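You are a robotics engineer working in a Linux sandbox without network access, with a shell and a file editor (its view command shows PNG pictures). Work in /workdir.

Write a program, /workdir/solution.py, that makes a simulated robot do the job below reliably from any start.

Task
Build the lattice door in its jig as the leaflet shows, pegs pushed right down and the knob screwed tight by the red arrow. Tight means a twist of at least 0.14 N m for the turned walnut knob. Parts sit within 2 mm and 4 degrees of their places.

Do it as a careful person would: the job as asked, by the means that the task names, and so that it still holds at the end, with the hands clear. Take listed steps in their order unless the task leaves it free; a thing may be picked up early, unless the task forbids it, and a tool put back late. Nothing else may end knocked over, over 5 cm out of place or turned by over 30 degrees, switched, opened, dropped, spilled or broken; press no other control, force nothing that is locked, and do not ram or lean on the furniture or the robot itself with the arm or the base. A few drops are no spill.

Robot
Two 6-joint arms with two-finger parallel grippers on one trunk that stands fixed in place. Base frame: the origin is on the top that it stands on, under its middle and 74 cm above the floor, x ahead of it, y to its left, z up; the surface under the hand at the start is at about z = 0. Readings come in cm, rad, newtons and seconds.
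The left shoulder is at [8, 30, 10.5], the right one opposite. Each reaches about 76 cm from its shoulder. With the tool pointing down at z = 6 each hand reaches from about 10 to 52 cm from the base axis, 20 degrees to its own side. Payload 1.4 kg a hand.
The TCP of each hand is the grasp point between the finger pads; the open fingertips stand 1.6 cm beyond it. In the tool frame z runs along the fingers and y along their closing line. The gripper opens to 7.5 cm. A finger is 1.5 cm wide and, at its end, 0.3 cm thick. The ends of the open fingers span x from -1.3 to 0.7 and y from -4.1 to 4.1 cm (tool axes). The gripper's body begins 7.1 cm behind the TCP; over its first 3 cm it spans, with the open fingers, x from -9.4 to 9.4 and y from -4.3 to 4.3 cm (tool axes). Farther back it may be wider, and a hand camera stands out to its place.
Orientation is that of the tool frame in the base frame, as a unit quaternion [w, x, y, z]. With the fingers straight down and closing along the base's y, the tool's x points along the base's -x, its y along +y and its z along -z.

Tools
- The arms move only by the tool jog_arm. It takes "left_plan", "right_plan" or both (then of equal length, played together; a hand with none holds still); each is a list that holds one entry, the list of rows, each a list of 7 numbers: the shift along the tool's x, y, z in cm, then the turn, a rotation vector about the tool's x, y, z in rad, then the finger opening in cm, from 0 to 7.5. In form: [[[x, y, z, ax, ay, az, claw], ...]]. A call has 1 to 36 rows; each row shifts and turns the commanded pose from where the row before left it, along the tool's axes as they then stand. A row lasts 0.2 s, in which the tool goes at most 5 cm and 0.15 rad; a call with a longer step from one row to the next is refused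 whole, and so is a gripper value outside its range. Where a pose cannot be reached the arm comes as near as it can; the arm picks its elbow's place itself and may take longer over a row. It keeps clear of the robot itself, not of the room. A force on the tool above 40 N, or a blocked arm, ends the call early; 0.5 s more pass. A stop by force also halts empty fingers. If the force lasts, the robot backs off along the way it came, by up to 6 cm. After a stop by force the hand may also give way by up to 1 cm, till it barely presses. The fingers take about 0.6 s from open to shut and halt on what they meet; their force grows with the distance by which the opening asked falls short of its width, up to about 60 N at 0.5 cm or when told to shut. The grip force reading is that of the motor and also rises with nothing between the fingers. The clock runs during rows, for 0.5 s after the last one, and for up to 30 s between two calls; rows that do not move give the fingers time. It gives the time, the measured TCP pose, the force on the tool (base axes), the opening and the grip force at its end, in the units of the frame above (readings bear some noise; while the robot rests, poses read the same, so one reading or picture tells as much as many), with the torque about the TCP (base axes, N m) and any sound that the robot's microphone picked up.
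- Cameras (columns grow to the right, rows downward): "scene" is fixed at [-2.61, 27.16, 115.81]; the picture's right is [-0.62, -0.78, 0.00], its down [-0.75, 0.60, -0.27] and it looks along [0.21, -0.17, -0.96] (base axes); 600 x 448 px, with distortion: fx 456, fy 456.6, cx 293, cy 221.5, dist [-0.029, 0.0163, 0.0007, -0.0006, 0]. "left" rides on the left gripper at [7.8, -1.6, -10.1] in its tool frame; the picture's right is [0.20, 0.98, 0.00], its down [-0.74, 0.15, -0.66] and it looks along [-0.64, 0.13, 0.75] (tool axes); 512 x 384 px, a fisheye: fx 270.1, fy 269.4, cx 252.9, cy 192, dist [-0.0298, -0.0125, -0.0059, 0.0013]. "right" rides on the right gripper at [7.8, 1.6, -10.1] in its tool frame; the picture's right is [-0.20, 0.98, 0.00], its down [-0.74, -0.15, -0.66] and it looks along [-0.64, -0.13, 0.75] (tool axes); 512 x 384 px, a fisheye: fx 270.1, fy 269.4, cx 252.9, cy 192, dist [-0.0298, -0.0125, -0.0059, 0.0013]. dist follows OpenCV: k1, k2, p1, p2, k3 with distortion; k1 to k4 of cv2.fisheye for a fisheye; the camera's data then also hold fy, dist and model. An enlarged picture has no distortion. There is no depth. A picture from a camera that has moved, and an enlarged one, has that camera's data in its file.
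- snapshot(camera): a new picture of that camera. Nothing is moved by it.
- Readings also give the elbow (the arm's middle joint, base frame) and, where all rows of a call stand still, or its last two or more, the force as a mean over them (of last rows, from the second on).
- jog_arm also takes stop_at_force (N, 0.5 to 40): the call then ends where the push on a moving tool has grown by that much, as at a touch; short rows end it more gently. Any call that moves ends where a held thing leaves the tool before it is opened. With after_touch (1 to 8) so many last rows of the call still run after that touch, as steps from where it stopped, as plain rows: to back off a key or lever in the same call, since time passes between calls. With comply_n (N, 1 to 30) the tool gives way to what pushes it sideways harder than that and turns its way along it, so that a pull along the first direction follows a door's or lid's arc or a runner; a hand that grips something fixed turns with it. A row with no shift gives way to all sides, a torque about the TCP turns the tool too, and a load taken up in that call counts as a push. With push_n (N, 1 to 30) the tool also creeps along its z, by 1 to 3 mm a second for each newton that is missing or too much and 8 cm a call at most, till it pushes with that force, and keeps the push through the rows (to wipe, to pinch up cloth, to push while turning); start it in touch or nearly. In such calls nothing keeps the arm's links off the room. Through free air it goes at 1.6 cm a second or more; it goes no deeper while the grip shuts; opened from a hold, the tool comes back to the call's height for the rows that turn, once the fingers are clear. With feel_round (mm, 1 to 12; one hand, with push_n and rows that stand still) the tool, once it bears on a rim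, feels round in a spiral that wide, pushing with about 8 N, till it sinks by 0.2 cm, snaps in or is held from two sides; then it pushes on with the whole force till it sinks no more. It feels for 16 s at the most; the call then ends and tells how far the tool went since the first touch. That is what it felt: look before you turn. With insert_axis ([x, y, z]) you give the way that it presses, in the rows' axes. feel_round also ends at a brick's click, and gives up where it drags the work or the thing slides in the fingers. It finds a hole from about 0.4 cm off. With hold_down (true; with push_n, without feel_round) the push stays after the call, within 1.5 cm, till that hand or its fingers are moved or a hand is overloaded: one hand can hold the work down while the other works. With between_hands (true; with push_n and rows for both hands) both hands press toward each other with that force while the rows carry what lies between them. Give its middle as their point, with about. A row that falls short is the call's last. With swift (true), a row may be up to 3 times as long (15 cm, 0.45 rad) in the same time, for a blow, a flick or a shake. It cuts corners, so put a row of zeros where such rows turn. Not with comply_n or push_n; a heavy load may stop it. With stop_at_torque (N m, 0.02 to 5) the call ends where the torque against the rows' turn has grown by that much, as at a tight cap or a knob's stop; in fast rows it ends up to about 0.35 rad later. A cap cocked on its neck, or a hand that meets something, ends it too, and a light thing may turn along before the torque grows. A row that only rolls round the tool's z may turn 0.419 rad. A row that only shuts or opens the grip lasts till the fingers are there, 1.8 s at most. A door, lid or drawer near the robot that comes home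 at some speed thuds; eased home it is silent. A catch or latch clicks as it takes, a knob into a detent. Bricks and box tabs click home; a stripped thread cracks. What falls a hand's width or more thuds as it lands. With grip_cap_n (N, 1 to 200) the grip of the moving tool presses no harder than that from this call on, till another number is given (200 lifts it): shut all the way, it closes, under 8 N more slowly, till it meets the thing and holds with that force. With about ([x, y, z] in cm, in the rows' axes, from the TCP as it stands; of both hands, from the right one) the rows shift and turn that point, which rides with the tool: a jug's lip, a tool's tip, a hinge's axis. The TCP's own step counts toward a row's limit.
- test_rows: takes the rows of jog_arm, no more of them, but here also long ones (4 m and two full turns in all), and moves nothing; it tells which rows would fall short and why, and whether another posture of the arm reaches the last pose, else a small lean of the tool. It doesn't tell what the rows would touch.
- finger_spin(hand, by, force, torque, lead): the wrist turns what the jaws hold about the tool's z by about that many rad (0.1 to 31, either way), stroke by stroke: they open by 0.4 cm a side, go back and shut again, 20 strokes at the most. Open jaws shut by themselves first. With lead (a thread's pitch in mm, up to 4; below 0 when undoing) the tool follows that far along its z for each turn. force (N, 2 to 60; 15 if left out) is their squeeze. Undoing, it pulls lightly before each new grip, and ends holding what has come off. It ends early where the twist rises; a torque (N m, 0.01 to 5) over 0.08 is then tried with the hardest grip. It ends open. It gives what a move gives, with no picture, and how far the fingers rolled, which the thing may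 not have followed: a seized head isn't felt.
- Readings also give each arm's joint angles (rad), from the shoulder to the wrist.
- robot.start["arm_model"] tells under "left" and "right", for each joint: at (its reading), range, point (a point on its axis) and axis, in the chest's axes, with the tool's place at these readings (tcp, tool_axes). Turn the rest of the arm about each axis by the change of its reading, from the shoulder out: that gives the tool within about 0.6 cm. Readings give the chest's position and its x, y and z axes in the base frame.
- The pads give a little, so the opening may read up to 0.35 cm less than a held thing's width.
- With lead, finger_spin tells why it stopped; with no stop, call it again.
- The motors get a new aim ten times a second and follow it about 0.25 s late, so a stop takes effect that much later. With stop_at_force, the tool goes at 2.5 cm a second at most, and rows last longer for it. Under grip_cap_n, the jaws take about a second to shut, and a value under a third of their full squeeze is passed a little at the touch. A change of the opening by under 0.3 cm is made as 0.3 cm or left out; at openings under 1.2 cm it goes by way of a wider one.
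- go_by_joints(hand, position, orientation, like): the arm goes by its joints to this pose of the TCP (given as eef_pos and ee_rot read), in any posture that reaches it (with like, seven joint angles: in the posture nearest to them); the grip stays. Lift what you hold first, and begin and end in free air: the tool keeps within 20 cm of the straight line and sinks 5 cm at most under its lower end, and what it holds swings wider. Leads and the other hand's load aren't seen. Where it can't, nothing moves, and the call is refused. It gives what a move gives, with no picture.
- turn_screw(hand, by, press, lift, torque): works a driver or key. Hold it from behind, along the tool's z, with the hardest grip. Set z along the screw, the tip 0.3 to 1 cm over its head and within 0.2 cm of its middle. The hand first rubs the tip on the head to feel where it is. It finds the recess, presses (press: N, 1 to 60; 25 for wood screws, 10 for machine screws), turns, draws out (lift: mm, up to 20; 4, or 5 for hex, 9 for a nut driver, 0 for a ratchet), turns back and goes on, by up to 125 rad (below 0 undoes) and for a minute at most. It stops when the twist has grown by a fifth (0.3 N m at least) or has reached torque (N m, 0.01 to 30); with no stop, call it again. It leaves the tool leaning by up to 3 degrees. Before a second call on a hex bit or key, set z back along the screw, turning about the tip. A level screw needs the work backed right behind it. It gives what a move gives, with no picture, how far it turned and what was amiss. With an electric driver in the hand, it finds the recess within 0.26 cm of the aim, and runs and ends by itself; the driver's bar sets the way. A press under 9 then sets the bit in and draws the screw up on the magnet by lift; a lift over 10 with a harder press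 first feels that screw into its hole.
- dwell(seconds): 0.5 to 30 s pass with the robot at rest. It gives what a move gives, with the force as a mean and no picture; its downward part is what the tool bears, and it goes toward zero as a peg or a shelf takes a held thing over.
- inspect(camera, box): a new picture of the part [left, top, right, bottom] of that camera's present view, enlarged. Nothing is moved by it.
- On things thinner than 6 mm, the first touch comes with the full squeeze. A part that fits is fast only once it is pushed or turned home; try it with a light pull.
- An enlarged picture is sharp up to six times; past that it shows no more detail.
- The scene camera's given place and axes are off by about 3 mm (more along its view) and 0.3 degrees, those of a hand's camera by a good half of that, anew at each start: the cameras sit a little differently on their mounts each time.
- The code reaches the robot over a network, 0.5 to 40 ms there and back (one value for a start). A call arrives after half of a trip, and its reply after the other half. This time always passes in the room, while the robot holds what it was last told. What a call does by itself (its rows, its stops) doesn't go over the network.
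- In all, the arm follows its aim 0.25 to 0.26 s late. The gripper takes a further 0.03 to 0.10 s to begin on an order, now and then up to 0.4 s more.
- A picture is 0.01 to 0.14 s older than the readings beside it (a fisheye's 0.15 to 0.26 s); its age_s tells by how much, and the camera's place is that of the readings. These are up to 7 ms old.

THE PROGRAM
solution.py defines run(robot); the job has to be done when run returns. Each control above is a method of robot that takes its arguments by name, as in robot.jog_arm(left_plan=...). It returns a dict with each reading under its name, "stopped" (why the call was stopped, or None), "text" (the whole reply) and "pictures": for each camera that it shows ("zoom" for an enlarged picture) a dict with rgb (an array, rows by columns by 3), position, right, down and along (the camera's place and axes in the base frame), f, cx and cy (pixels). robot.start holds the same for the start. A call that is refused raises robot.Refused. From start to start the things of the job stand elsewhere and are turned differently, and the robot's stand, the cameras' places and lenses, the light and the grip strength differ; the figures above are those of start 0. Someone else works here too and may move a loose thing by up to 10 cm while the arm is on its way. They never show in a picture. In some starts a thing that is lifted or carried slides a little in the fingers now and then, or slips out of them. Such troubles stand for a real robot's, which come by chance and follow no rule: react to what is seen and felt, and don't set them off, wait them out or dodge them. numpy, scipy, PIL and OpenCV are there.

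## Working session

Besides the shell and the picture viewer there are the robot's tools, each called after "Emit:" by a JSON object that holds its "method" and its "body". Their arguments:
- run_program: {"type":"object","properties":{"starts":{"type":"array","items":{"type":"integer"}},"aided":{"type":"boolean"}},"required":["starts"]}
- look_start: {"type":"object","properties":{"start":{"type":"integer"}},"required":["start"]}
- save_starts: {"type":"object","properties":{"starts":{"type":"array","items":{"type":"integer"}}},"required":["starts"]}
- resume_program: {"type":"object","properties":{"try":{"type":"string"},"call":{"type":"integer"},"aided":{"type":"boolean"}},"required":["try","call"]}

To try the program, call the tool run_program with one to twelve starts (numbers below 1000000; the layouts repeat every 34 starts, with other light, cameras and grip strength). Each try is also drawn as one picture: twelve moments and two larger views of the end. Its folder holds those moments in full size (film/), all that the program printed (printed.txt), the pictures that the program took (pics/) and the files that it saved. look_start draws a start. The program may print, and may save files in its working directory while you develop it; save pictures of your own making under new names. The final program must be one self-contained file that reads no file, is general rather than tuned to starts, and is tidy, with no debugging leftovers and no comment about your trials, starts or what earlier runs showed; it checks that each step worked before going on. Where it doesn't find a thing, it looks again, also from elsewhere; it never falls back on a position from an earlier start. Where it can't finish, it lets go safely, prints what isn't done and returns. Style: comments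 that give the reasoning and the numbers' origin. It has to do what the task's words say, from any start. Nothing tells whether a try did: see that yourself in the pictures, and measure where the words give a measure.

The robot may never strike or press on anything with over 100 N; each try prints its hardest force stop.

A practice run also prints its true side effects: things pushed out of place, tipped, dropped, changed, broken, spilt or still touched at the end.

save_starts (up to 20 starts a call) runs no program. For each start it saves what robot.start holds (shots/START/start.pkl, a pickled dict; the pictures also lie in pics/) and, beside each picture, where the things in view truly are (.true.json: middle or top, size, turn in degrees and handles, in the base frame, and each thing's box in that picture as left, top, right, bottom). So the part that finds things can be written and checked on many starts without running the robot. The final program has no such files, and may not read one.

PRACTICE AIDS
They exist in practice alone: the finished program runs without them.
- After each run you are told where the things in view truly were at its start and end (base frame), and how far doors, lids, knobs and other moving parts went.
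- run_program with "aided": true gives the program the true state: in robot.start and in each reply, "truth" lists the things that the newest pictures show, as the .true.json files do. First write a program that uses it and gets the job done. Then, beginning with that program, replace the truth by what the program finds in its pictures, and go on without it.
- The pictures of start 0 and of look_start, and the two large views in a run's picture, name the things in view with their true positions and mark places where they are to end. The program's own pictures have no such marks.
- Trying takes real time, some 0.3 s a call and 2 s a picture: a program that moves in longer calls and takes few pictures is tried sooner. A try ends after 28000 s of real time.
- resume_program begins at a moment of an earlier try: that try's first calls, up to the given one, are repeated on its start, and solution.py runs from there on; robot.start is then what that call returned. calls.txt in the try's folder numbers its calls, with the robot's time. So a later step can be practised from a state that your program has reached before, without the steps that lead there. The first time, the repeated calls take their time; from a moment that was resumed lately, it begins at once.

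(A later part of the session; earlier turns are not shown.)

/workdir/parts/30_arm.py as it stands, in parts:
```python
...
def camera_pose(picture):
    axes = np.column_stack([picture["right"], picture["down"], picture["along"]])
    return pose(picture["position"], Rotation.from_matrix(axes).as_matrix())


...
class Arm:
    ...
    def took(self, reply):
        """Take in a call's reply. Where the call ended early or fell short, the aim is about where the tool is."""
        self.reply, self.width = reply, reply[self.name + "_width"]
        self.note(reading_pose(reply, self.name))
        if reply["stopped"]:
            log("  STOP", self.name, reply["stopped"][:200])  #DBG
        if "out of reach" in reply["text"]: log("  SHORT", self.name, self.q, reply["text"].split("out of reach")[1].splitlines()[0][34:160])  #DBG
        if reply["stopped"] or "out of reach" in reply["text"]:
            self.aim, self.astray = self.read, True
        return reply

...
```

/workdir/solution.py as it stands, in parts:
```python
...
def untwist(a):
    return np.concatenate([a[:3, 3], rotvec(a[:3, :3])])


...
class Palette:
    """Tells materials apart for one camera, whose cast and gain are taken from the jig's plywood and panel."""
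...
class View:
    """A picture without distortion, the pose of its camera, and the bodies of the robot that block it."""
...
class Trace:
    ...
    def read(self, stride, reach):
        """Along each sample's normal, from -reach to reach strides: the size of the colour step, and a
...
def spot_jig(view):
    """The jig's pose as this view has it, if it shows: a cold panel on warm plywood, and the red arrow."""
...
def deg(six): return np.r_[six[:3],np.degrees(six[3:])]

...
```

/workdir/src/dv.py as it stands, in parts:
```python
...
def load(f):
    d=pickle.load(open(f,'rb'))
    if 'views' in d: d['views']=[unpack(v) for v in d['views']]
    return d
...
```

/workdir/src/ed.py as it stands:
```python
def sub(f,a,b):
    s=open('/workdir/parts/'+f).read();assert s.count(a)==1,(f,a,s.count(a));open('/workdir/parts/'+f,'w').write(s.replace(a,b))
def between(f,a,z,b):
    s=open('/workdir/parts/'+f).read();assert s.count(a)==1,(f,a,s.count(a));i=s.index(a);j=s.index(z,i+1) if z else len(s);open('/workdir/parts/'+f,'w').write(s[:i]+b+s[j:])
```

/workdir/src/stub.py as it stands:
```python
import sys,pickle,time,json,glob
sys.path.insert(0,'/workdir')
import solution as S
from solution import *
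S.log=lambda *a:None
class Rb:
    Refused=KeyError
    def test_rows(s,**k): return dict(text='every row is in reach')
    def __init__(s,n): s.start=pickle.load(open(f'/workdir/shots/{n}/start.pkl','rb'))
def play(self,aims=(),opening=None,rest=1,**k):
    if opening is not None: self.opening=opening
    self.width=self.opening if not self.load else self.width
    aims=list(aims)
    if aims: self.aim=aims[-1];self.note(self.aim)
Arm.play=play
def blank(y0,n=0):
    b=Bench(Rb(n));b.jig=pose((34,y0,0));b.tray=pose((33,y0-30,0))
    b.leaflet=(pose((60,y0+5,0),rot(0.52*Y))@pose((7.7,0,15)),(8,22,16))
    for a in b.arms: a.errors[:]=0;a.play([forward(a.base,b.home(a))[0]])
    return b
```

```bash
cd /workdir; cat src/t25.py; nproc; (time timeout 500 python3 src/t25.py 5 9 22) 2>&1 | tail -70 | cut -c1-170
```

```text
exec(open('/workdir/src/stub.py').read())
S.log=lambda *a:None
NAME={'studded cherry stile':STUDDED,'plain cherry stile':PLAIN,'cherry door rail':RAIL,'long lattice bar':LONG,'short lattice bar':SHORT,'pointed walnut brace':BRACE,'walnut peg':PEG}
L=pickle.load(open('tmp/layouts.pkl','rb'))
def layout(s):
    b=blank(L[s]['y0']);b.jig=pose((34.1,L[s]['y0'],0));b.tray=b.jig@pose((-.6,-31.6,0));b.leaflet=(b.jig@pose((23,2,0),rot(0.52*Y))@pose((7.7,0,15)),(8,22,16))
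    for a in b.arms: a.play([forward(a.base,b.home(a))[0]])
    g=Room(b.fixtures(False))
    for t in L[s]['things']:
        k=NAME[t['name']];c=np.array(t['centre'])-.4*Z*(k is STUDDED);yaw=math.radians(t['yaw']);q=round(t['tilt']/90)
        if k is PEG: w=pose(c,rot(yaw*Z)@rot(q*math.pi/2*Y))
        else: w=rest_on(g,c,yaw,k,turned(q*math.pi/2*X));w[2,3]=c[2]
        b.loose.append(Thing(k,w));b.loose[-1].t=t
    return b
def simulate(b,s):
    out=[]
    for step in STEPS:
        for slot in step:
            for n in range(4):
                th=[t for t in b.loose if t.kind is slot.kind];o=()
                if not th: break
                t0=time.time()
                for e in (1,4):
                    o=plan(b,th,slot,e)
                    if o: break
                if not o:
                    out.append('\n    NONE %s %s'%(slot.kind.name,[(np.round(t.place,1).tolist(),round(math.degrees(heading(axis_frame(t.kind,t.pose)[:3,0]))),face(t),len(ways_to_take(b,t))) for t in th]));b.loose.remove(th[0]);break
                c,t=o
                out.append('%s%s%.1f%s%s%s'%(slot.kind.name[0],c.arm.name[0].upper(),c.cost,'' if c.target is None else 'H' if c.relay else '>','!'*(e>1),'n'*SPARES.index(c.spare)+('' if any(c.grip is g for g in t.kind.grips) else '[%s %.0f,%.0f]'%('cant' if c.grip.after else 'end',*t.place[:2])))+('(%ds)'%(time.time()-t0) if time.time()-t0>5 else ''))
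                if c.target is None: b.loose.remove(t);break
                t.pose=c.target
            b.placed[slot]=Thing(slot.kind,b.jig@slot.pose)
    print(s,'y%d'%b.jig[1,3],' '.join(o for o in out if not re.fullmatch(r'.[LR][012]\.\d>?',o)),flush=True)
import re
if __name__=='__main__':
    for s in map(int,sys.argv[1:]): simulate(layout(s),s)
2
5 y22 sL1.1n bL2.8>[end 33,6] bR2.7H
9 y-17 pR3.8>nn bR3.4>[end 58,-65]
22 y22 pR2.9>n pR5.6>!n lL3.6H sR3.4>[cant 63,-19]

real	0m34.999s
user	0m35.086s
sys	0m0.075s
```

```bash
cd /workdir; python3 - <<'EOF'
exec(open('/workdir/src/ed.py').read())
sub('30_arm.py','''        if reply["stopped"]:
            log("  STOP", self.name, reply["stopped"][:200])  #DBG
''','''        if reply["stopped"]: log("  STOP", self.name, reply["stopped"][:200])  #DBG
''')
EOF
python3 build.py final && python3 src/names.py; python3 build.py; cat > src/t27.py <<'EOF'
import json,sys
exec(open('/workdir/solution.py').read())
import os; os.chdir('/workdir/tmp')
log=print
for n in ('044','047','050','054'):
    d=json.load(open('/workdir/runs/034_start22/pics/%s_zoom.json'%n)); d['rgb']=np.array(Image.open('/workdir/runs/034_start22/pics/%s_zoom.png'%n).convert('RGB'))
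    v=View(d,camera_pose(d),Palette())
    t=time.time();j=spot_jig(v)
    print(n,j is not None and deg(untwist(j)),time.time()-t)
EOF
(time timeout 280 python3 src/t27.py) 2>&1 | tail -20
```

```text
unused globals {'finger_shape', 'MAT', 'wrap'}
unused attrs {'support', 'body', 'radius'} unused methods {'__init__'}
unused in seated {'angle'}
unused in make_out {'_', 'fit'}
unused in align {'before'}
lines 2482 long 41 140
spot 0.81 0.66 [33.886 24.203  3.106  5.292 -1.034 -1.724]
044 [33.886 24.203  3.106  5.292 -1.034 -1.724] 1.0730180740356445
spot 0.81 0.70 [34.4   24.318  3.31   5.243 -1.199 -2.016]
047 [34.4   24.318  3.31   5.243 -1.199 -2.016] 1.0617585182189941
spot 0.72 0.64 [34.723 24.58   3.509  5.215 -1.272 -1.856]
050 [34.723 24.58   3.509  5.215 -1.272 -1.856] 1.074242353439331
spot 0.67 0.64 [33.693 23.995  3.001  5.347 -0.921 -1.684]
054 [33.693 23.995  3.001  5.347 -0.921 -1.684] 1.0651543140411377

real	0m5.365s
user	0m5.976s
sys	0m0.080s
```

Emit:
{"method": "run_program", "body": {"starts": [2,13,22,3,8,29,5,9,14,15,0,30], "aided": true}}

```text
start 2: the program ran to its end; ended at 1895 s after 3227 calls; force stops 0; side effects: none; picture: runs/037_start2/film.png
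truly, at the start (base frame, cm): studded cherry stile middle [26.9, 41.5, 1.2], turned -4.0 degrees; cherry door rail middle [30.6, 53.1, 0.8], turned 180.0 degrees; plain cherry stile middle [33.8, 48.1, 0.8], turned -1.0 degrees; cherry door rail middle [29.8, 69.8, 0.8], turned -137.0 degrees; long lattice bar middle [49.1, -21.8, 0.6], turned 75.0 degrees; long lattice bar middle [33.5, -0.5, 1.5], turned 0.0 degrees; short lattice bar middle [33.5, -3.5, 1.5], turned 0.0 degrees; short lattice bar middle [31.2, -10.3, 1.5], turned -169.0 degrees; short lattice bar middle [12.0, 13.3, 0.6], turned 178.0 degrees; pointed walnut brace middle [33.7, -16.6, 1.5], turned 52.0 degrees; walnut peg middle [23.0, -20.1, 2.3], turned 28.0 degrees; pointed walnut brace middle [32.8, -26.7, 0.6], turned -173.0 degrees; walnut peg middle [35.8, -21.5, 2.3], turned -90.0 degrees; pointed walnut brace middle [55.4, -5.3, 0.6], turned -132.0 degrees; walnut peg middle [28.6, -29.6, 1.4], turned -136.0 degrees; pointed walnut brace middle [20.2, -5.4, 1.1], turned -1.0 degrees
truly, at the end (base frame, cm): studded cherry stile middle [25.5, 22.0, 2.4], turned -90.0 degrees; cherry door rail middle [34.0, 10.9, 2.0], turned 0.0 degrees; plain cherry stile middle [42.6, 21.9, 2.0], turned 90.0 degrees; cherry door rail middle [34.1, 33.0, 2.0], turned 180.0 degrees; long lattice bar middle [36.5, 22.0, 2.2], turned 90.0 degrees; long lattice bar middle [31.5, 22.0, 2.2], turned -90.0 degrees; short lattice bar middle [34.1, 27.0, 2.2], turned 0.0 degrees; short lattice bar middle [34.1, 22.0, 2.2], turned 0.0 degrees; short lattice bar middle [34.0, 17.0, 2.2], turned 180.0 degrees; pointed walnut brace middle [39.1, 14.5, 2.2], turned -136.0 degrees; pointed walnut brace middle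 [29.0, 29.5, 2.2], turned 45.0 degrees; walnut peg middle [42.6, 10.9, 2.6], turned 56.0 degrees; pointed walnut brace middle [39.1, 29.4, 2.2], turned -45.0 degrees; walnut peg middle [25.4, 11.0, 2.6], turned 34.0 degrees; pointed walnut brace middle [29.0, 14.5, 2.2], turned -45.0 degrees; walnut peg middle [42.6, 33.0, 2.6], turned -146.0 degrees
The door is built.

start 13: the program ran to its end; ended at 2322 s after 3696 calls; force stops 0; side effects: none; picture: runs/037_start13/film.png
truly, at the start (base frame, cm): studded cherry stile middle [40.0, 40.6, 1.2], turned 7.0 degrees; cherry door rail middle [13.9, 63.1, 0.8], turned 85.0 degrees; plain cherry stile middle [37.4, 49.4, 0.8], turned -2.0 degrees; cherry door rail middle [41.5, 65.6, 0.8], turned -153.0 degrees; long lattice bar middle [15.6, 7.8, 0.6], turned 162.0 degrees; long lattice bar middle [17.8, 31.3, 0.6], turned 80.0 degrees; short lattice bar middle [12.1, -6.0, 0.6], turned -142.0 degrees; short lattice bar middle [33.5, -6.5, 1.5], turned 0.0 degrees; short lattice bar middle [33.5, -9.5, 1.5], turned 0.0 degrees; pointed walnut brace middle [43.5, -3.2, 1.5], turned -152.0 degrees; walnut peg middle [34.4, -24.7, 1.4], turned 148.0 degrees; pointed walnut brace middle [52.0, -7.7, 0.6], turned -168.0 degrees; walnut peg middle [38.0, -19.5, 2.3], turned 56.0 degrees; pointed walnut brace middle [40.6, -27.9, 0.6], turned -1.0 degrees; walnut peg middle [44.4, -21.2, 2.3], turned -124.0 degrees; pointed walnut brace middle [30.7, -32.5, 0.6], turned 31.0 degrees
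truly, at the end (base frame, cm): studded cherry stile middle [25.5, 22.0, 2.4], turned -90.0 degrees; cherry door rail middle [34.0, 10.9, 2.0], turned 0.0 degrees; plain cherry stile middle [42.6, 21.9, 2.0], turned 90.0 degrees; cherry door rail middle [34.1, 33.0, 2.0], turned 180.0 degrees; long lattice bar middle [31.5, 22.0, 2.2], turned 90.0 degrees; long lattice bar middle [36.5, 21.9, 2.2], turned -90.0 degrees; short lattice bar middle [34.0, 22.0, 2.2], turned 0.0 degrees; short lattice bar middle [34.0, 17.0, 2.2], turned 0.0 degrees; short lattice bar middle [34.0, 27.0, 2.2], turned 0.0 degrees; pointed walnut brace middle [29.0, 14.5, 2.2], turned -45.0 degrees; walnut peg middle [42.6, 10.9, 2.6], turned -56.0 degrees; pointed walnut brace middle [39.1, 29.4, 2.2], turned -46.0 degrees; pointed walnut brace middle [29.1, 29.5, 2.2], turned -135.0 degrees; walnut peg middle [25.4, 11.0, 2.6], turned 11.0 degrees; pointed walnut brace middle [39.1, 14.5, 2.2], turned -135.0 degrees; walnut peg middle [42.6, 33.0, 2.6], turned -11.0 degrees
The door is built.

start 22: the program ran to its end; ended at 1772 s after 2140 calls; force stops 0; side effects: none; picture: runs/037_start22/film.png
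truly, at the start (base frame, cm): studded cherry stile middle [30.6, 42.6, 1.2], turned 3.0 degrees; cherry door rail middle [17.9, 67.7, 0.8], turned -20.0 degrees; plain cherry stile middle [22.8, 49.2, 0.8], turned -2.0 degrees; cherry door rail middle [44.6, 60.0, 0.8], turned -14.0 degrees; long lattice bar middle [41.9, 5.3, 0.3], turned 2.0 degrees; long lattice bar middle [33.5, -0.5, 1.5], turned 0.0 degrees; short lattice bar middle [33.5, -3.5, 1.5], turned 0.0 degrees; short lattice bar middle [62.7, -19.1, 0.6], turned -59.0 degrees; short lattice bar middle [52.1, -18.1, 0.6], turned 93.0 degrees; pointed walnut brace middle [29.3, -29.1, 0.6], turned -32.0 degrees; walnut peg middle [20.4, -19.4, 0.4], turned 90.0 degrees; pointed walnut brace middle [40.2, -30.5, 0.6], turned -160.0 degrees; walnut peg middle [44.0, -25.2, 1.4], turned -114.0 degrees; pointed walnut brace middle [57.5, -4.4, 0.6], turned -156.0 degrees; walnut peg middle [38.1, -13.9, 2.3], turned -160.0 degrees; walnut peg middle [41.9, -18.7, 1.3], turned -167.0 degrees
truly, at the end (base frame, cm): studded cherry stile middle [25.4, 22.0, 2.4], turned -90.0 degrees; cherry door rail middle [34.0, 11.0, 2.0], turned 0.0 degrees; plain cherry stile middle [42.6, 22.1, 2.0], turned 90.0 degrees; cherry door rail middle [34.0, 33.1, 2.0], turned -180.0 degrees; long lattice bar middle [41.9, 5.3, 0.3], turned 2.0 degrees; long lattice bar middle [33.5, -0.5, 1.5], turned 0.0 degrees; short lattice bar middle [33.5, -3.5, 1.5], turned 0.0 degrees; short lattice bar middle [62.7, -19.1, 0.6], turned -59.0 degrees; short lattice bar middle [52.1, -18.1, 0.6], turned 93.0 degrees; pointed walnut brace middle [29.3, -29.1, 0.6], turned -32.0 degrees; walnut peg middle [42.6, 11.0, 2.6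], turned 124.0 degrees; pointed walnut brace middle [40.2, -30.5, 0.6], turned -160.0 degrees; pointed walnut brace middle [57.5, -4.4, 0.6], turned -156.0 degrees; walnut peg middle [25.4, 10.9, 2.6], turned -56.0 degrees; pointed walnut brace middle [14.3, -1.1, 0.6], turned -4.0 degrees; walnut peg middle [41.9, -18.7, 1.3], turned -167.0 degrees
Stopped, as no peg was to be had. Not fitted: 1 x peg, 2 x long bar, 3 x short bar, 4 x brace, 1 x knob

start 3: the program ran to its end; ended at 1951 s after 3542 calls; force stops 0; side effects: none; picture: runs/037_start3/film.png
truly, at the start (base frame, cm): studded cherry stile middle [32.0, 32.6, 1.2], turned 173.0 degrees; cherry door rail middle [20.0, 40.0, 0.8], turned -9.0 degrees; plain cherry stile middle [22.5, 58.7, 0.8], turned 15.0 degrees; cherry door rail middle [26.0, 47.8, 0.8], turned 13.0 degrees; long lattice bar middle [19.0, -4.2, 0.6], turned 2.0 degrees; long lattice bar middle [33.5, -10.5, 1.5], turned 0.0 degrees; short lattice bar middle [46.5, -35.5, 0.3], turned -85.0 degrees; short lattice bar middle [33.5, -16.5, 1.5], turned 0.0 degrees; short lattice bar middle [60.1, -15.3, 0.6], turned -5.0 degrees; pointed walnut brace middle [56.5, -21.7, 0.6], turned 54.0 degrees; walnut peg middle [29.2, -30.5, 1.3], turned 86.0 degrees; pointed walnut brace middle [12.6, -16.6, 0.6], turned -39.0 degrees; walnut peg middle [33.6, -29.3, 2.3], turned 105.0 degrees; pointed walnut brace middle [11.9, 9.7, 0.6], turned 20.0 degrees; walnut peg middle [39.1, -31.5, 2.3], turned -90.0 degrees; pointed walnut brace middle [33.1, -8.0, 1.5], turned -167.0 degrees
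truly, at the end (base frame, cm): studded cherry stile middle [25.5, 12.0, 2.4], turned -90.0 degrees; cherry door rail middle [34.1, 23.1, 2.0], turned 180.0 degrees; plain cherry stile middle [42.6, 11.9, 2.0], turned 90.0 degrees; cherry door rail middle [34.0, 0.9, 2.0], turned 0.0 degrees; long lattice bar middle [31.6, 12.0, 2.2], turned -90.0 degrees; long lattice bar middle [36.5, 11.9, 2.2], turned -90.0 degrees; short lattice bar middle [34.0, 17.0, 2.2], turned 0.0 degrees; short lattice bar middle [34.1, 12.0, 2.2], turned 180.0 degrees; short lattice bar middle [34.0, 7.0, 2.2], turned 180.0 degrees; pointed walnut brace middle [39.0, 19.4, 2.2], turned 134.0 degrees; walnut peg middle [42.6, 23.0, 2.6], turned 146.0 degrees; pointed walnut brace middle [39.0, 4.5, 2.2], turned 45.0 degrees; walnut peg middle [25.4, 1.0, 2.6], turned 169.0 degrees; pointed walnut brace middle [29.1, 19.5, 2.2], turned -135.0 degrees; walnut peg middle [25.5, 23.1, 2.6], turned 34.0 degrees; pointed walnut brace middle [29.0, 4.5, 2.2], turned -44.0 degrees
The door is built.

start 8: the program ran to its end; ended at 2474 s after 3839 calls; force stops 0; side effects: none; picture: runs/037_start8/film.png
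truly, at the start (base frame, cm): studded cherry stile middle [24.4, 31.6, 1.2], turned 4.0 degrees; cherry door rail middle [26.9, 43.9, 0.8], turned -175.0 degrees; plain cherry stile middle [35.7, 38.1, 0.8], turned 1.0 degrees; cherry door rail middle [28.6, 59.6, 0.8], turned 180.0 degrees; long lattice bar middle [26.6, -3.5, 0.6], turned 1.0 degrees; long lattice bar middle [33.5, -10.5, 1.5], turned 0.0 degrees; short lattice bar middle [33.5, -13.5, 1.5], turned 0.0 degrees; short lattice bar middle [29.2, -21.7, 1.5], turned 180.0 degrees; short lattice bar middle [33.5, -19.5, 1.5], turned 0.0 degrees; pointed walnut brace middle [53.8, -28.0, 0.6], turned 40.0 degrees; walnut peg middle [27.0, -34.4, 0.4], turned -174.0 degrees; pointed walnut brace middle [37.8, -37.4, 0.2], turned 3.0 degrees; walnut peg middle [35.8, -31.5, 2.3], turned -90.0 degrees; pointed walnut brace middle [16.2, -10.8, 0.6], turned 165.0 degrees; walnut peg middle [38.8, -34.4, 0.4], turned 172.0 degrees; pointed walnut brace middle [56.3, -7.0, 0.6], turned -145.0 degrees
truly, at the end (base frame, cm): studded cherry stile middle [25.5, 12.0, 2.4], turned -90.0 degrees; cherry door rail middle [34.0, 0.9, 2.0], turned 0.0 degrees; plain cherry stile middle [42.6, 11.9, 2.0], turned 90.0 degrees; cherry door rail middle [34.1, 23.1, 2.0], turned 180.0 degrees; long lattice bar middle [36.5, 12.0, 2.2], turned 90.0 degrees; long lattice bar middle [31.5, 12.0, 2.2], turned 90.0 degrees; short lattice bar middle [34.0, 17.0, 2.2], turned 180.0 degrees; short lattice bar middle [34.0, 7.0, 2.2], turned 180.0 degrees; short lattice bar middle [34.0, 12.0, 2.2], turned 180.0 degrees; pointed walnut brace middle [29.1, 19.5, 2.2], turned -135.0 degrees; walnut peg middle [42.6, 23.0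, 2.6], turned 169.0 degrees; pointed walnut brace middle [39.0, 19.5, 2.2], turned 135.0 degrees; walnut peg middle [25.4, 1.0, 2.6], turned -34.0 degrees; pointed walnut brace middle [29.1, 4.5, 2.2], turned 135.0 degrees; walnut peg middle [42.6, 0.9, 2.6], turned -56.0 degrees; pointed walnut brace middle [39.1, 4.5, 2.2], turned 45.0 degrees
The door is built.

start 29: the program ran to its end; ended at 2454 s after 4585 calls; force stops 0; side effects: none; picture: runs/037_start29/film.png
truly, at the start (base frame, cm): studded cherry stile middle [27.2, 36.0, 1.2], turned -3.0 degrees; cherry door rail middle [28.3, 49.1, 0.8], turned -176.0 degrees; plain cherry stile middle [28.9, 42.8, 0.8], turned -6.0 degrees; cherry door rail middle [25.9, 64.7, 0.8], turned -12.0 degrees; long lattice bar middle [5.2, -10.5, 0.6], turned -156.0 degrees; long lattice bar middle [28.5, -5.5, 1.5], turned 0.0 degrees; short lattice bar middle [28.5, -8.5, 1.5], turned 0.0 degrees; short lattice bar middle [44.0, -35.2, 0.6], turned -153.0 degrees; short lattice bar middle [56.0, -17.5, 0.6], turned -178.0 degrees; pointed walnut brace middle [42.4, -4.1, 0.6], turned -101.0 degrees; walnut peg middle [30.7, -30.1, 1.4], turned 28.0 degrees; pointed walnut brace middle [28.4, -17.1, 1.5], turned 128.0 degrees; walnut peg middle [30.8, -26.5, 2.3], turned -90.0 degrees; pointed walnut brace middle [22.4, 1.1, 0.6], turned -168.0 degrees; walnut peg middle [34.1, -26.5, 2.3], turned -90.0 degrees; pointed walnut brace middle [41.2, -14.7, 0.7], turned -127.0 degrees
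truly, at the end (base frame, cm): studded cherry stile middle [20.5, 17.0, 2.4], turned -90.0 degrees; cherry door rail middle [29.1, 28.1, 2.0], turned 180.0 degrees; plain cherry stile middle [37.6, 16.9, 2.0], turned 90.0 degrees; cherry door rail middle [29.0, 5.9, 2.0], turned 0.0 degrees; long lattice bar middle [31.5, 17.0, 2.2], turned -90.0 degrees; long lattice bar middle [26.5, 17.0, 2.2], turned -90.0 degrees; short lattice bar middle [29.0, 17.0, 2.2], turned 0.0 degrees; short lattice bar middle [29.0, 12.0, 2.2], turned 0.0 degrees; short lattice bar middle [29.0, 22.0, 2.2], turned 0.0 degrees; pointed walnut brace middle [24.0, 24.5, 2.2], turned 45.0 degrees; walnut peg middle [20.4, 6.0, 2.6], turned 78.0 degrees; pointed walnut brace middle [24.0, 9.5, 2.2], turned 135.0 degrees; walnut peg middle [20.5, 28.1, 2.6], turned 11.0 degrees; pointed walnut brace middle [34.0, 9.5, 2.2], turned 45.0 degrees; walnut peg middle [37.5, 5.9, 2.6], turned 56.0 degrees; pointed walnut brace middle [34.0, 24.4, 2.2], turned -45.0 degrees
The door is built.

start 5: the program ran to its end; ended at 1906 s after 3225 calls; force stops 0; side effects: none; picture: runs/037_start5/film.png
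truly, at the start (base frame, cm): studded cherry stile middle [35.3, 43.3, 1.2], turned 0.0 degrees; cherry door rail middle [35.9, 53.4, 0.8], turned 2.0 degrees; plain cherry stile middle [34.5, 47.5, 0.8], turned 0.0 degrees; cherry door rail middle [19.0, 62.4, 0.8], turned -6.0 degrees; long lattice bar middle [16.8, 26.3, 0.6], turned 88.0 degrees; long lattice bar middle [33.5, -0.5, 1.5], turned 0.0 degrees; short lattice bar middle [47.6, -26.0, 0.6], turned 4.0 degrees; short lattice bar middle [33.5, -6.5, 1.5], turned 0.0 degrees; short lattice bar middle [48.7, 5.2, 0.6], turned -97.0 degrees; pointed walnut brace middle [32.7, 6.2, 0.6], turned 178.0 degrees; walnut peg middle [32.5, -21.5, 2.3], turned -90.0 degrees; pointed walnut brace middle [47.2, -20.3, 0.2], turned -125.0 degrees; walnut peg middle [35.0, -16.1, 2.3], turned 127.0 degrees; pointed walnut brace middle [13.8, -13.0, 0.6], turned 131.0 degrees; walnut peg middle [34.0, -29.7, 1.4], turned -47.0 degrees; pointed walnut brace middle [24.4, -31.6, 0.6], turned 13.0 degrees
truly, at the end (base frame, cm): studded cherry stile middle [25.5, 22.0, 2.4], turned -90.0 degrees; cherry door rail middle [34.0, 10.9, 2.0], turned 0.0 degrees; plain cherry stile middle [42.6, 21.9, 2.0], turned 90.0 degrees; cherry door rail middle [34.1, 33.1, 2.0], turned 180.0 degrees; long lattice bar middle [31.6, 22.0, 2.2], turned 90.0 degrees; long lattice bar middle [36.6, 21.9, 2.2], turned -90.0 degrees; short lattice bar middle [34.1, 22.0, 2.2], turned 180.0 degrees; short lattice bar middle [34.1, 26.9, 2.2], turned 0.0 degrees; short lattice bar middle [34.1, 17.0, 2.2], turned 0.0 degrees; pointed walnut brace middle [39.1, 14.5, 2.2], turned -135.0 degrees; pointed walnut brace middle [39.1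, 29.4, 2.2], turned -45.0 degrees; walnut peg middle [42.6, 10.9, 2.6], turned -56.0 degrees; pointed walnut brace middle [29.1, 29.5, 2.2], turned -135.0 degrees; walnut peg middle [25.4, 10.9, 2.6], turned 124.0 degrees; pointed walnut brace middle [29.1, 14.5, 2.2], turned 135.0 degrees; walnut peg middle [42.6, 33.0, 2.6], turned 101.0 degrees
The door is built.

start 9: the program ran to its end; ended at 2061 s after 3241 calls; force stops 0; side effects: none; picture: runs/037_start9/film.png
truly, at the start (base frame, cm): studded cherry stile middle [20.5, -0.5, 1.2], turned -3.0 degrees; cherry door rail middle [33.5, 9.1, 0.8], turned 150.0 degrees; plain cherry stile middle [35.1, 30.9, 0.8], turned 180.0 degrees; cherry door rail middle [37.3, 21.9, 0.8], turned -7.0 degrees; long lattice bar middle [22.9, -33.9, 0.6], turned -179.0 degrees; long lattice bar middle [33.5, -40.5, 1.5], turned 0.0 degrees; short lattice bar middle [57.3, -45.3, 0.6], turned -129.0 degrees; short lattice bar middle [33.5, -46.5, 1.5], turned 0.0 degrees; short lattice bar middle [33.5, -49.5, 1.5], turned 0.0 degrees; pointed walnut brace middle [57.5, -65.0, 0.6], turned 30.0 degrees; walnut peg middle [36.0, -71.6, 1.4], turned 146.0 degrees; pointed walnut brace middle [25.8, -67.3, 0.6], turned -174.0 degrees; walnut peg middle [34.7, -64.4, 0.4], turned 180.0 degrees; pointed walnut brace middle [14.4, -40.9, 0.6], turned -18.0 degrees; walnut peg middle [38.4, -59.7, 2.3], turned 49.0 degrees; pointed walnut brace middle [17.1, -47.1, 0.6], turned -121.0 degrees
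truly, at the end (base frame, cm): studded cherry stile middle [25.5, -17.9, 2.4], turned -90.0 degrees; cherry door rail middle [34.1, -6.9, 2.0], turned 180.0 degrees; plain cherry stile middle [42.6, -18.1, 2.0], turned 90.0 degrees; cherry door rail middle [34.0, -29.1, 2.0], turned 0.0 degrees; long lattice bar middle [36.5, -18.0, 2.2], turned -90.0 degrees; long lattice bar middle [31.5, -18.0, 2.2], turned 90.0 degrees; short lattice bar middle [34.1, -13.0, 2.2], turned 0.0 degrees; short lattice bar middle [34.0, -23.0, 2.2], turned 0.0 degrees; short lattice bar middle [34.1, -18.0, 2.2], turned 0.0 degrees; pointed walnut brace middle [39.1, -10.5, 2.2], turned -45.0 degrees; walnut peg middle [42.6, -29.1, 2.6], turned -169.0 degrees; pointed walnut brace middle [29.0, -10.5, 2.2], turned -135.0 degrees; walnut peg middle [42.6, -7.0, 2.6], turned -169.0 degrees; pointed walnut brace middle [39.1, -25.5, 2.2], turned -135.0 degrees; walnut peg middle [25.4, -29.0, 2.6], turned -12.0 degrees; pointed walnut brace middle [29.1, -25.5, 2.2], turned -45.0 degrees
The door is built.

start 14: the program ran to its end; ended at 2059 s after 2116 calls; force stops 0; side effects: none; picture: runs/037_start14/film.png
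truly, at the start (base frame, cm): studded cherry stile middle [33.8, 37.0, 1.2], turned 3.0 degrees; cherry door rail middle [32.5, 48.3, 0.8], turned -180.0 degrees; plain cherry stile middle [37.5, 43.4, 0.8], turned -3.0 degrees; cherry door rail middle [34.3, 61.3, 0.8], turned 148.0 degrees; long lattice bar middle [41.1, -0.2, 0.6], turned 172.0 degrees; long lattice bar middle [21.4, -19.5, 0.3], turned -90.0 degrees; short lattice bar middle [33.5, -8.5, 1.5], turned 0.0 degrees; short lattice bar middle [33.5, -11.5, 1.5], turned 0.0 degrees; short lattice bar middle [57.6, -18.2, 0.6], turned -70.0 degrees; pointed walnut brace middle [8.0, -8.5, 0.6], turned 10.0 degrees; walnut peg middle [41.9, -33.2, 1.4], turned 33.0 degrees; walnut peg middle [31.6, -31.2, 1.4], turned -78.0 degrees; pointed walnut brace middle [37.8, -15.7, 1.5], turned -37.0 degrees; walnut peg middle [48.3, -25.7, 1.4], turned -168.0 degrees; pointed walnut brace middle [43.5, -11.6, 1.5], turned 85.0 degrees; walnut peg middle [48.6, -29.1, 1.4], turned -16.0 degrees
truly, at the end (base frame, cm): studded cherry stile middle [25.4, 17.1, 2.4], turned -90.0 degrees; cherry door rail middle [46.7, 37.2, 0.8], turned -164.0 degrees; plain cherry stile middle [42.6, 17.0, 2.0], turned 90.0 degrees; cherry door rail middle [34.0, 6.0, 2.0], turned 0.0 degrees; long lattice bar middle [41.1, -0.2, 0.6], turned 172.0 degrees; long lattice bar middle [21.4, -19.5, 0.3], turned -90.0 degrees; short lattice bar middle [33.5, -8.5, 1.5], turned 0.0 degrees; short lattice bar middle [33.5, -11.5, 1.5], turned 0.0 degrees; short lattice bar middle [57.6, -18.2, 0.6], turned -70.0 degrees; pointed walnut brace middle [8.0, -8.5, 0.6], turned 10.0 degrees; walnut peg middle [38.5, 34.8, 1.4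], turned -152.0 degrees; pointed walnut brace middle [13.1, -31.6, 0.6], turned 105.0 degrees; walnut peg middle [25.5, 6.0, 2.6], turned 56.0 degrees; pointed walnut brace middle [37.8, -15.7, 1.5], turned -37.0 degrees; walnut peg middle [42.6, 6.0, 2.6], turned 145.0 degrees; pointed walnut brace middle [43.5, -11.6, 1.5], turned 85.0 degrees
Stopped, as no peg was to be had. Not fitted: 1 x peg, 2 x long bar, 3 x short bar, 4 x brace, 1 x knob

start 15: the program crashed; ended at 2073 s after 5812 calls; force stops 0; side effects: none; picture: runs/037_start15/film.png
truly, at the start (base frame, cm): studded cherry stile middle [28.3, 41.7, 1.2], turned -1.0 degrees; cherry door rail middle [38.0, 52.8, 0.8], turned -179.0 degrees; plain cherry stile middle [23.8, 47.0, 0.8], turned -4.0 degrees; cherry door rail middle [41.5, 66.2, 0.8], turned -159.0 degrees; long lattice bar middle [53.1, -4.3, 0.6], turned 75.0 degrees; long lattice bar middle [33.5, -0.5, 1.5], turned 0.0 degrees; short lattice bar middle [33.0, -14.5, 1.5], turned -114.0 degrees; short lattice bar middle [37.7, 5.0, 1.2], turned 11.0 degrees; short lattice bar middle [48.1, -29.0, 1.1], turned -63.0 degrees; pointed walnut brace middle [11.7, 14.5, 0.6], turned 149.0 degrees; walnut peg middle [14.2, -28.4, 1.4], turned -65.0 degrees; pointed walnut brace middle [16.7, -17.5, 0.6], turned -162.0 degrees; walnut peg middle [40.1, -25.0, 1.4], turned 69.0 degrees; pointed walnut brace middle [45.6, -10.6, 0.8], turned -49.0 degrees; walnut peg middle [39.1, -21.5, 2.3], turned -90.0 degrees; pointed walnut brace middle [36.9, -32.8, 0.6], turned 124.0 degrees
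truly, at the end (base frame, cm): studded cherry stile middle [25.4, 22.0, 2.4], turned -90.0 degrees; cherry door rail middle [34.0, 11.0, 2.0], turned 0.0 degrees; plain cherry stile middle [42.6, 22.0, 2.0], turned 90.0 degrees; cherry door rail middle [34.0, 33.1, 2.0], turned 180.0 degrees; long lattice bar middle [36.5, 22.0, 2.2], turned 90.0 degrees; long lattice bar middle [31.5, 22.0, 2.2], turned -90.0 degrees; short lattice bar middle [17.9, -0.9, 0.6], turned -91.0 degrees; short lattice bar middle [37.6, 6.0, 0.3], turned 3.0 degrees; short lattice bar middle [33.9, 22.0, 2.2], turned 180.0 degrees; walnut peg middle [42.6, 33.1, 2.6], turned -34.0 degrees; pointed walnut brace middle [16.7, -17.5, 0.6], turned -162.0 degrees; walnut peg middle [42.6, 11.0, 2.6], turned 169.0 degrees; pointed walnut brace middle [45.7, -10.6, 0.8], turned -49.0 degrees; pointed walnut brace middle [36.9, -32.8, 0.6], turned 124.0 degrees; turned walnut knob middle [10.2, -13.2, 1.4], turned -22.0 degrees; lattice parts board middle [33.5, -9.5, 1.0], turned -90.0 degrees
watchdog

start 0: the program ran to its end; ended at 1938 s after 3000 calls; force stops 0; side effects: none; picture: runs/037_start0/film.png
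truly, at the start (base frame, cm): studded cherry stile middle [29.1, 36.9, 1.2], turned 4.0 degrees; cherry door rail middle [26.5, 51.0, 0.8], turned -175.0 degrees; plain cherry stile middle [36.3, 42.4, 0.8], turned -180.0 degrees; cherry door rail middle [26.8, 62.9, 0.8], turned -19.0 degrees; long lattice bar middle [49.7, 3.9, 0.6], turned -101.0 degrees; long lattice bar middle [33.5, -5.5, 1.5], turned 0.0 degrees; short lattice bar middle [33.5, -8.5, 1.5], turned 0.0 degrees; short lattice bar middle [14.1, -26.5, 0.6], turned 97.0 degrees; short lattice bar middle [33.5, -14.5, 1.5], turned 0.0 degrees; pointed walnut brace middle [45.6, -33.4, 0.6], turned -42.0 degrees; walnut peg middle [27.8, -22.0, 2.3], turned 179.0 degrees; pointed walnut brace middle [60.0, -17.2, 0.6], turned -79.0 degrees; walnut peg middle [27.7, -37.5, 1.4], turned -71.0 degrees; pointed walnut brace middle [46.6, -17.0, 0.2], turned 117.0 degrees; walnut peg middle [39.1, -26.5, 2.3], turned -90.0 degrees; pointed walnut brace middle [20.6, -34.0, 0.6], turned -42.0 degrees
truly, at the end (base frame, cm): studded cherry stile middle [25.5, 16.9, 2.4], turned -90.0 degrees; cherry door rail middle [34.1, 28.0, 2.0], turned 180.0 degrees; plain cherry stile middle [42.6, 16.9, 2.0], turned 90.0 degrees; cherry door rail middle [34.0, 5.9, 2.0], turned 0.0 degrees; long lattice bar middle [31.5, 17.0, 2.2], turned 90.0 degrees; long lattice bar middle [36.5, 16.9, 2.2], turned -90.0 degrees; short lattice bar middle [34.0, 16.9, 2.2], turned 0.0 degrees; short lattice bar middle [34.1, 21.9, 2.2], turned 180.0 degrees; short lattice bar middle [34.0, 11.9, 2.2], turned 180.0 degrees; pointed walnut brace middle [29.0, 24.5, 2.2], turned -135.0 degrees; walnut peg middle [25.4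, 5.9, 2.6], turned 146.0 degrees; pointed walnut brace middle [39.0, 24.4, 2.2], turned -46.0 degrees; walnut peg middle [42.6, 28.0, 2.6], turned 101.0 degrees; pointed walnut brace middle [39.1, 9.5, 2.2], turned -135.0 degrees; walnut peg middle [42.6, 5.9, 2.6], turned 56.0 degrees; pointed walnut brace middle [29.1, 9.5, 2.2], turned -45.0 degrees
The door is built.

start 30: the program ran to its end; ended at 2262 s after 2336 calls; force stops 0; side effects: none; picture: runs/037_start30/film.png
truly, at the start (base frame, cm): studded cherry stile middle [33.2, 42.2, 1.2], turned -4.0 degrees; cherry door rail middle [49.8, 21.6, 0.8], turned -85.0 degrees; plain cherry stile middle [34.0, 51.9, 0.8], turned -22.0 degrees; cherry door rail middle [21.5, 70.3, 0.8], turned -67.0 degrees; long lattice bar middle [33.5, 2.5, 1.5], turned 0.0 degrees; long lattice bar middle [33.5, -0.5, 1.5], turned 0.0 degrees; short lattice bar middle [56.9, -26.8, 0.6], turned -110.0 degrees; short lattice bar middle [11.7, -10.7, 0.6], turned 59.0 degrees; short lattice bar middle [33.5, -9.5, 1.5], turned 0.0 degrees; pointed walnut brace middle [62.3, -9.0, 0.6], turned -150.0 degrees; walnut peg middle [29.2, -21.4, 1.3], turned -89.0 degrees; pointed walnut brace middle [22.3, -29.4, 0.6], turned 110.0 degrees; walnut peg middle [35.8, -21.5, 2.3], turned -90.0 degrees; pointed walnut brace middle [51.5, -2.3, 0.6], turned 169.0 degrees; walnut peg middle [49.5, -25.3, 1.4], turned -133.0 degrees; pointed walnut brace middle [16.1, -31.5, 0.6], turned -149.0 degrees
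truly, at the end (base frame, cm): studded cherry stile middle [25.4, 22.0, 2.4], turned -90.0 degrees; cherry door rail middle [34.0, 10.9, 2.0], turned 0.0 degrees; plain cherry stile middle [42.6, 22.0, 2.0], turned 90.0 degrees; cherry door rail middle [33.9, 33.1, 2.0], turned 180.0 degrees; long lattice bar middle [33.5, 2.6, 1.5], turned 0.0 degrees; long lattice bar middle [31.4, 22.0, 2.2], turned -90.0 degrees; short lattice bar middle [56.9, -26.8, 0.6], turned -110.0 degrees; short lattice bar middle [11.7, -10.7, 0.6], turned 59.0 degrees; short lattice bar middle [33.5, -9.4, 1.5], turned 0.0 degrees; pointed walnut brace middle [62.3, -9.0, 0.6], turned -150.0 degrees; walnut peg middle [42.5, 33.1, 2.6], turned -57.0 degrees; pointed walnut brace middle [22.3, -29.4, 0.6], turned 110.0 degrees; walnut peg middle [25.4, 11.0, 2.6], turned 56.0 degrees; pointed walnut brace middle [51.5, -2.3, 0.6], turned 169.0 degrees; walnut peg middle [42.6, 10.9, 2.6], turned -73.0 degrees; pointed walnut brace middle [16.1, -31.5, 0.6], turned -149.0 degrees
Stopped, as no long bar was to be had. Not fitted: 1 x long bar, 3 x short bar, 4 x brace, 1 x knob
```

```bash
cd /workdir; for s in 22 14 30 15; do echo "== $s"; grep "CARRY\|TROUBLE\|STOP\|CHECKPOINT" runs/037_start$s/log.txt | sed 's/  */ /g;s/\[ /[/g;s/ \]/]/g' | cut -c1-120 | head -60; done
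```

```text
== 22
 333 CHECKPOINT 253 studded stile
 371 CARRY studded stile left cost 0.1 +z [29.625 42.745 0.8] None spare 2.0 
 419 CHECKPOINT 574 plain stile
 431 CARRY plain stile left cost 0.1 +z [21.934 49.451 0.8] None spare 2.0 
 479 CHECKPOINT 728 rail
 479 CARRY rail left cost 0.1 +z [17.284 68.19 0.8] None spare 2.0 
 527 CARRY rail left cost 1.9 +z [43.912 60.069 0.8] [32.239 46.98 0.8] spare 2.0 
 548 CARRY rail left cost 0.1 +z [32.293 46.994 0.8] None spare 2.0 
 599 CHECKPOINT 875 peg
 603 CARRY peg right cost 0.8 +z [35.794 -14.285 2.3] None spare 2.0 
 644 CARRY peg right cost 1.5 +z [41.377 -25.623 1.4] [16.553 2.214 1.4] spare 2.0 
 663 CARRY peg left cost 0.0 +z [16.691 2.297 1.4] None spare 2.0 
 703 CARRY peg right cost 5.3 -x [18.152 -19.414 0.4] [38.319 -26.322 0.4] spare 2.0 
 705 TROUBLE the peg is not where it was
 721 CARRY peg right cost 2.7 -x [18.344 -13.888 0.4] [7.554 2.352 1.4] spare 2.0 
 740 CARRY peg left cost 0.0 +z [7.428 2.629 1.4] None spare 2.0 
 743 TROUBLE the peg is not where it was
 758 CARRY peg left cost 1.8 +z [7.678 2.083 1.4] None spare 2.0 
 865 TROUBLE no peg was to be had
 927 TROUBLE no peg was to be had
 929 CARRY peg right cost 7.9 -x [39.739 -19.048 1.3] [38.319 -26.322 0.4] spare 0.55 
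 934 TROUBLE the fingers met something beside the peg
 997 TROUBLE no peg was to be had
1050 TROUBLE no peg was to be had
1107 TROUBLE no peg was to be had
1158 TROUBLE no peg was to be had
1160 CARRY peg right cost 8.0 -x [39.65 -19.016 1.3] [38.319 -26.322 0.4] spare 0.55 
1164 TROUBLE the fingers met something beside the peg
1241 TROUBLE no peg was to be had
1303 TROUBLE no peg was to be had
1351 TROUBLE no peg was to be had
1404 TROUBLE no peg was to be had
== 14
 337 CHECKPOINT 237 studded stile
 358 CARRY studded stile left cost 0.1 +z [34.49 37.394 0.8] None spare 2.0 
 406 CHECKPOINT 458 plain stile
 406 CARRY plain stile left cost 0.1 +z [38.299 43.892 0.8] None spare 2.0 
 417 STOP left stopped in row 4 (left hand): the held thing left the tool; the commanded pose is now the measured one
 417 TROUBLE the left arm was stopped: stopped in row 4 (left hand): the held thing left the tool; the commanded pose is
 429 CARRY plain stile left cost 0.2 +z [38.643 42.35 0.8] None spare 2.0 
 476 CHECKPOINT 548 rail
 477 CARRY rail left cost 0.1 +z [35.101 61.976 0.8] None spare 2.0 
 528 CARRY rail left cost 0.1 +z [33.344 48.862 0.8] None spare 2.0 
 586 CHECKPOINT 682 peg
 587 CARRY peg right cost 0.5 +z [31.917 -30.882 1.4] None spare 2.0 
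 620 CARRY peg right cost 1.5 +z [42.139 -33.158 1.4] [18.668 0.256 1.4] spare 2.0 
 635 CARRY peg left cost 0.0 +z [18.763 0.387 1.4] None spare 2.0 
1036 TROUBLE the peg does not go in
1062 CARRY peg right cost 1.6 +z [48.96 -28.893 1.4] [18.668 0.256 1.4] spare 2.0 
1081 CARRY peg left cost 0.1 +z [18.727 0.351 1.4] None spare 2.0 
1154 TROUBLE the peg is not home
1164 CARRY peg left cost 0.1 +z [26.567 28.335 2.697] None spare 2.0 
1225 CARRY peg right cost 1.5 +z [48.746 -25.576 1.4] [18.668 0.256 1.4] spare 2.0 
1239 CARRY peg left cost 0.0 +z [18.777 0.362 1.4] None spare 2.0 
1334 TROUBLE no peg was to be had
1389 TROUBLE no peg was to be had
1391 CARRY brace left cost 2.0 +z [41.768 11.628 3.261] [19.265 -0.347 0.6] spare 2.0 
1400 TROUBLE the fingers did not get the brace squarely
1457 TROUBLE no peg was to be had
1493 TROUBLE no peg was to be had
1534 TROUBLE no peg was to be had
1564 TROUBLE no peg was to be had
1593 TROUBLE no peg was to be had
1622 TROUBLE no peg was to be had
1650 TROUBLE no peg was to be had
1691 TROUBLE no peg was to be had
1731 TROUBLE no peg was to be had
== 30
 428 CHECKPOINT 379 studded stile
 456 CARRY studded stile left cost 0.1 +z [33.213 42.257 0.8] None spare 2.0 
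 503 CHECKPOINT 676 plain stile
 504 CARRY plain stile left cost 0.1 +z [33.791 52.003 0.8] None spare 2.0 
 551 CHECKPOINT 732 rail
 552 CARRY rail left cost 0.1 +z [50.167 21.866 0.8] None spare 2.0 
 599 CARRY rail left cost 0.7 +z [20.764 70.272 0.8] None spare 2.0 
 638 CHECKPOINT 855 peg
 640 CARRY peg right cost 0.8 +z [36.823 -21.869 2.32] None spare 2.0 
 682 CARRY peg right cost 1.5 +z [35.259 -29.844 1.4] [18.895 -1.461 1.4] spare 2.0 
 699 CARRY peg left cost 0.0 +z [18.865 -1.355 1.4] None spare 2.0 
 737 CARRY peg right cost 1.5 +z [50.353 -25.663 1.4] [18.895 -1.461 1.4] spare 2.0 
 753 CARRY peg left cost 0.0 +z [18.954 -1.395 1.4] None spare 2.0 
 835 CARRY peg right cost 2.6 -x [30.166 -21.909 1.3] [9.897 -1.622 1.4] spare 2.0 
 857 CARRY peg left cost 0.0 +z [9.647 -1.312 1.4] None spare 2.0 
 861 TROUBLE the peg is not where it was
 880 CARRY peg left cost 1.5 +z [10.019 -1.43 1.4] None spare 2.0 
 926 CHECKPOINT 1320 long bar
 931 CARRY long bar left cost 0.1 +z [34.238 -0.795 1.5] None spare 2.0 
1056 TROUBLE no long bar was to be had
1131 TROUBLE no long bar was to be had
1188 TROUBLE no long bar was to be had
1241 TROUBLE no long bar was to be had
1309 TROUBLE no long bar was to be had
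1367 TROUBLE no long bar was to be had
1410 TROUBLE no long bar was to be had
1469 TROUBLE no long bar was to be had
1517 TROUBLE no long bar was to be had
1562 TROUBLE no long bar was to be had
1609 TROUBLE no long bar was to be had
1651 TROUBLE no long bar was to be had
== 15
 333 CHECKPOINT 232 studded stile
 372 CARRY studded stile left cost 0.1 +z [28.075 42.916 0.8] None spare 2.0 
 376 TROUBLE the studded stile is not where it was
 414 CARRY studded stile left cost 0.3 +z [23.069 41.545 0.8] None spare 2.0 
 460 CHECKPOINT 775 plain stile
 475 CARRY plain stile left cost 0.1 +z [23.409 48.206 0.8] None spare 2.0 
 523 CHECKPOINT 958 rail
 526 CARRY rail left cost 1.6 +z [37.542 54.137 0.8] [32.938 51.098 0.8] spare 2.0 
 545 CARRY rail left cost 0.1 +z [32.939 51.141 0.8] None spare 2.0 
 597 CARRY rail left cost 1.3 +z [40.845 67.697 0.8] None spare 2.0 
 636 CHECKPOINT 1122 peg
 639 CARRY peg right cost 0.9 +z [39.6 -20.508 2.32] None spare 2.0 
 675 CARRY peg right cost 1.5 +z [42.962 -20.58 2.32] [18.657 -0.107 1.4] spare 2.0 
 691 CARRY peg left cost 0.0 +z [18.618 -0.1 1.4] None spare 2.0 
 870 CARRY peg right cost 1.5 +z [40.592 -24.16 1.4] [18.657 -0.107 1.4] spare 2.0 
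 890 CARRY peg left cost 0.0 +z [18.584 -0.014 1.4] None spare 2.0 
1362 TROUBLE the peg does not go in
1392 CARRY peg left cost 0.2 +z [14.532 -0.654 1.4] None spare 2.0 
1602 CARRY peg right cost 2.0 +z [14.667 -27.771 1.4] [18.657 -0.107 1.4] spare 2.0 
1613 CARRY peg left cost 0.0 +z [18.569 -0.019 1.4] None spare 2.0 
1682 CHECKPOINT 2188 long bar
1687 CARRY long bar left cost 0.1 +z [33.872 0.465 1.5] None spare 2.0 
1754 CARRY long bar right cost 2.1 +z [53.265 -3.267 0.6] [18.657 -0.107 0.6] spare 2.0 
1836 CARRY long bar left cost 0.1 +z [18.729 0.127 0.6] None spare 2.0 
1840 TROUBLE the long bar is not where it was
1891 CARRY long bar left cost 1.6 +z [18.887 -0.076 0.6] None spare 2.0 
1977 CHECKPOINT 3006 short bar
1979 CARRY short bar right cost 1.8 +z [33.514 -13.664 1.5] [18.657 -0.107 0.6] spare 2.0 
2068 CARRY short bar left cost 1.3 +z [18.599 -0.057 0.6] None spare 2.0 
2073 TROUBLE the short bar is not where it was
2215 CARRY short bar right cost 1.8 +z [48.516 -28.046 0.6] [15.657 -0.15 0.6] spare 2.0 
2284 CARRY short bar left cost 0.9 +z [15.646 -0.132 0.6] None spare 2.0 
2287 TROUBLE the short bar is not where it was
2335 CARRY short bar left cost 1.5 +z [15.798 -0.282 0.6] None spare 2.0 
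2375 CARRY short bar left cost 1.9 +z [38.315 5.959 1.13] None spare 2.0 
2378 TROUBLE the short bar is not where it was
2386 CARRY short bar right cost 2.4 +z [18.759 -0.201 0.6] [18.657 -0.107 0.6] spare 2.0 
2517 CARRY short bar left cost 2.5 +z [18.608 -0.091 0.6] [18.657 -0.107 0.6] spare 2.0 
2677 CARRY short bar left cost 2.5 +z [18.561 -0.263 0.6] [18.657 -0.107 0.6] spare 2.0 
```

```bash
cd /workdir; for s in 2 13 3 8 29 5 9 0; do echo "== $s"; grep "TROUBLE\|STOP" runs/037_start$s/log.txt | sed 's/  */ /g;s/\[ /[/g;s/ \]/]/g' | cut -c1-140 | head -30; done
```

```text
== 2
1292 TROUBLE the short bar is not where it was
== 13
 359 TROUBLE the studded stile is not where it was
1406 TROUBLE the peg does not go in
== 3
== 8
1210 TROUBLE the peg does not go in
1377 TROUBLE no peg was to be had
1567 TROUBLE the short bar is not where it was
== 29
1053 STOP left stopped in row 4 (left hand): the held thing left the tool; the commanded pose is now the measured one
1053 TROUBLE the left arm was stopped: stopped in row 4 (left hand): the held thing left the tool; the commanded pose is now the measured on
1068 TROUBLE the long bar is not where it was
1131 TROUBLE no long bar was to be had
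1182 TROUBLE no long bar was to be had
1245 TROUBLE no long bar was to be had
1316 TROUBLE no long bar was to be had
2017 TROUBLE the fingers met something beside the brace
== 5
 508 TROUBLE the rail is not where it was
 941 TROUBLE the short bar is not where it was
1210 TROUBLE the fingers met something beside the short bar
1306 TROUBLE the brace is not where it was
1639 TROUBLE there is no free way for the right arm
== 9
1282 TROUBLE the short bar is not where it was
== 0
 419 STOP left stopped in row 8 (left hand): the held thing left the tool; the commanded pose is now the measured one
 419 TROUBLE the left arm was stopped: stopped in row 8 (left hand): the held thing left the tool; the commanded pose is now the measured on
1697 TROUBLE the knob is not where it was
```

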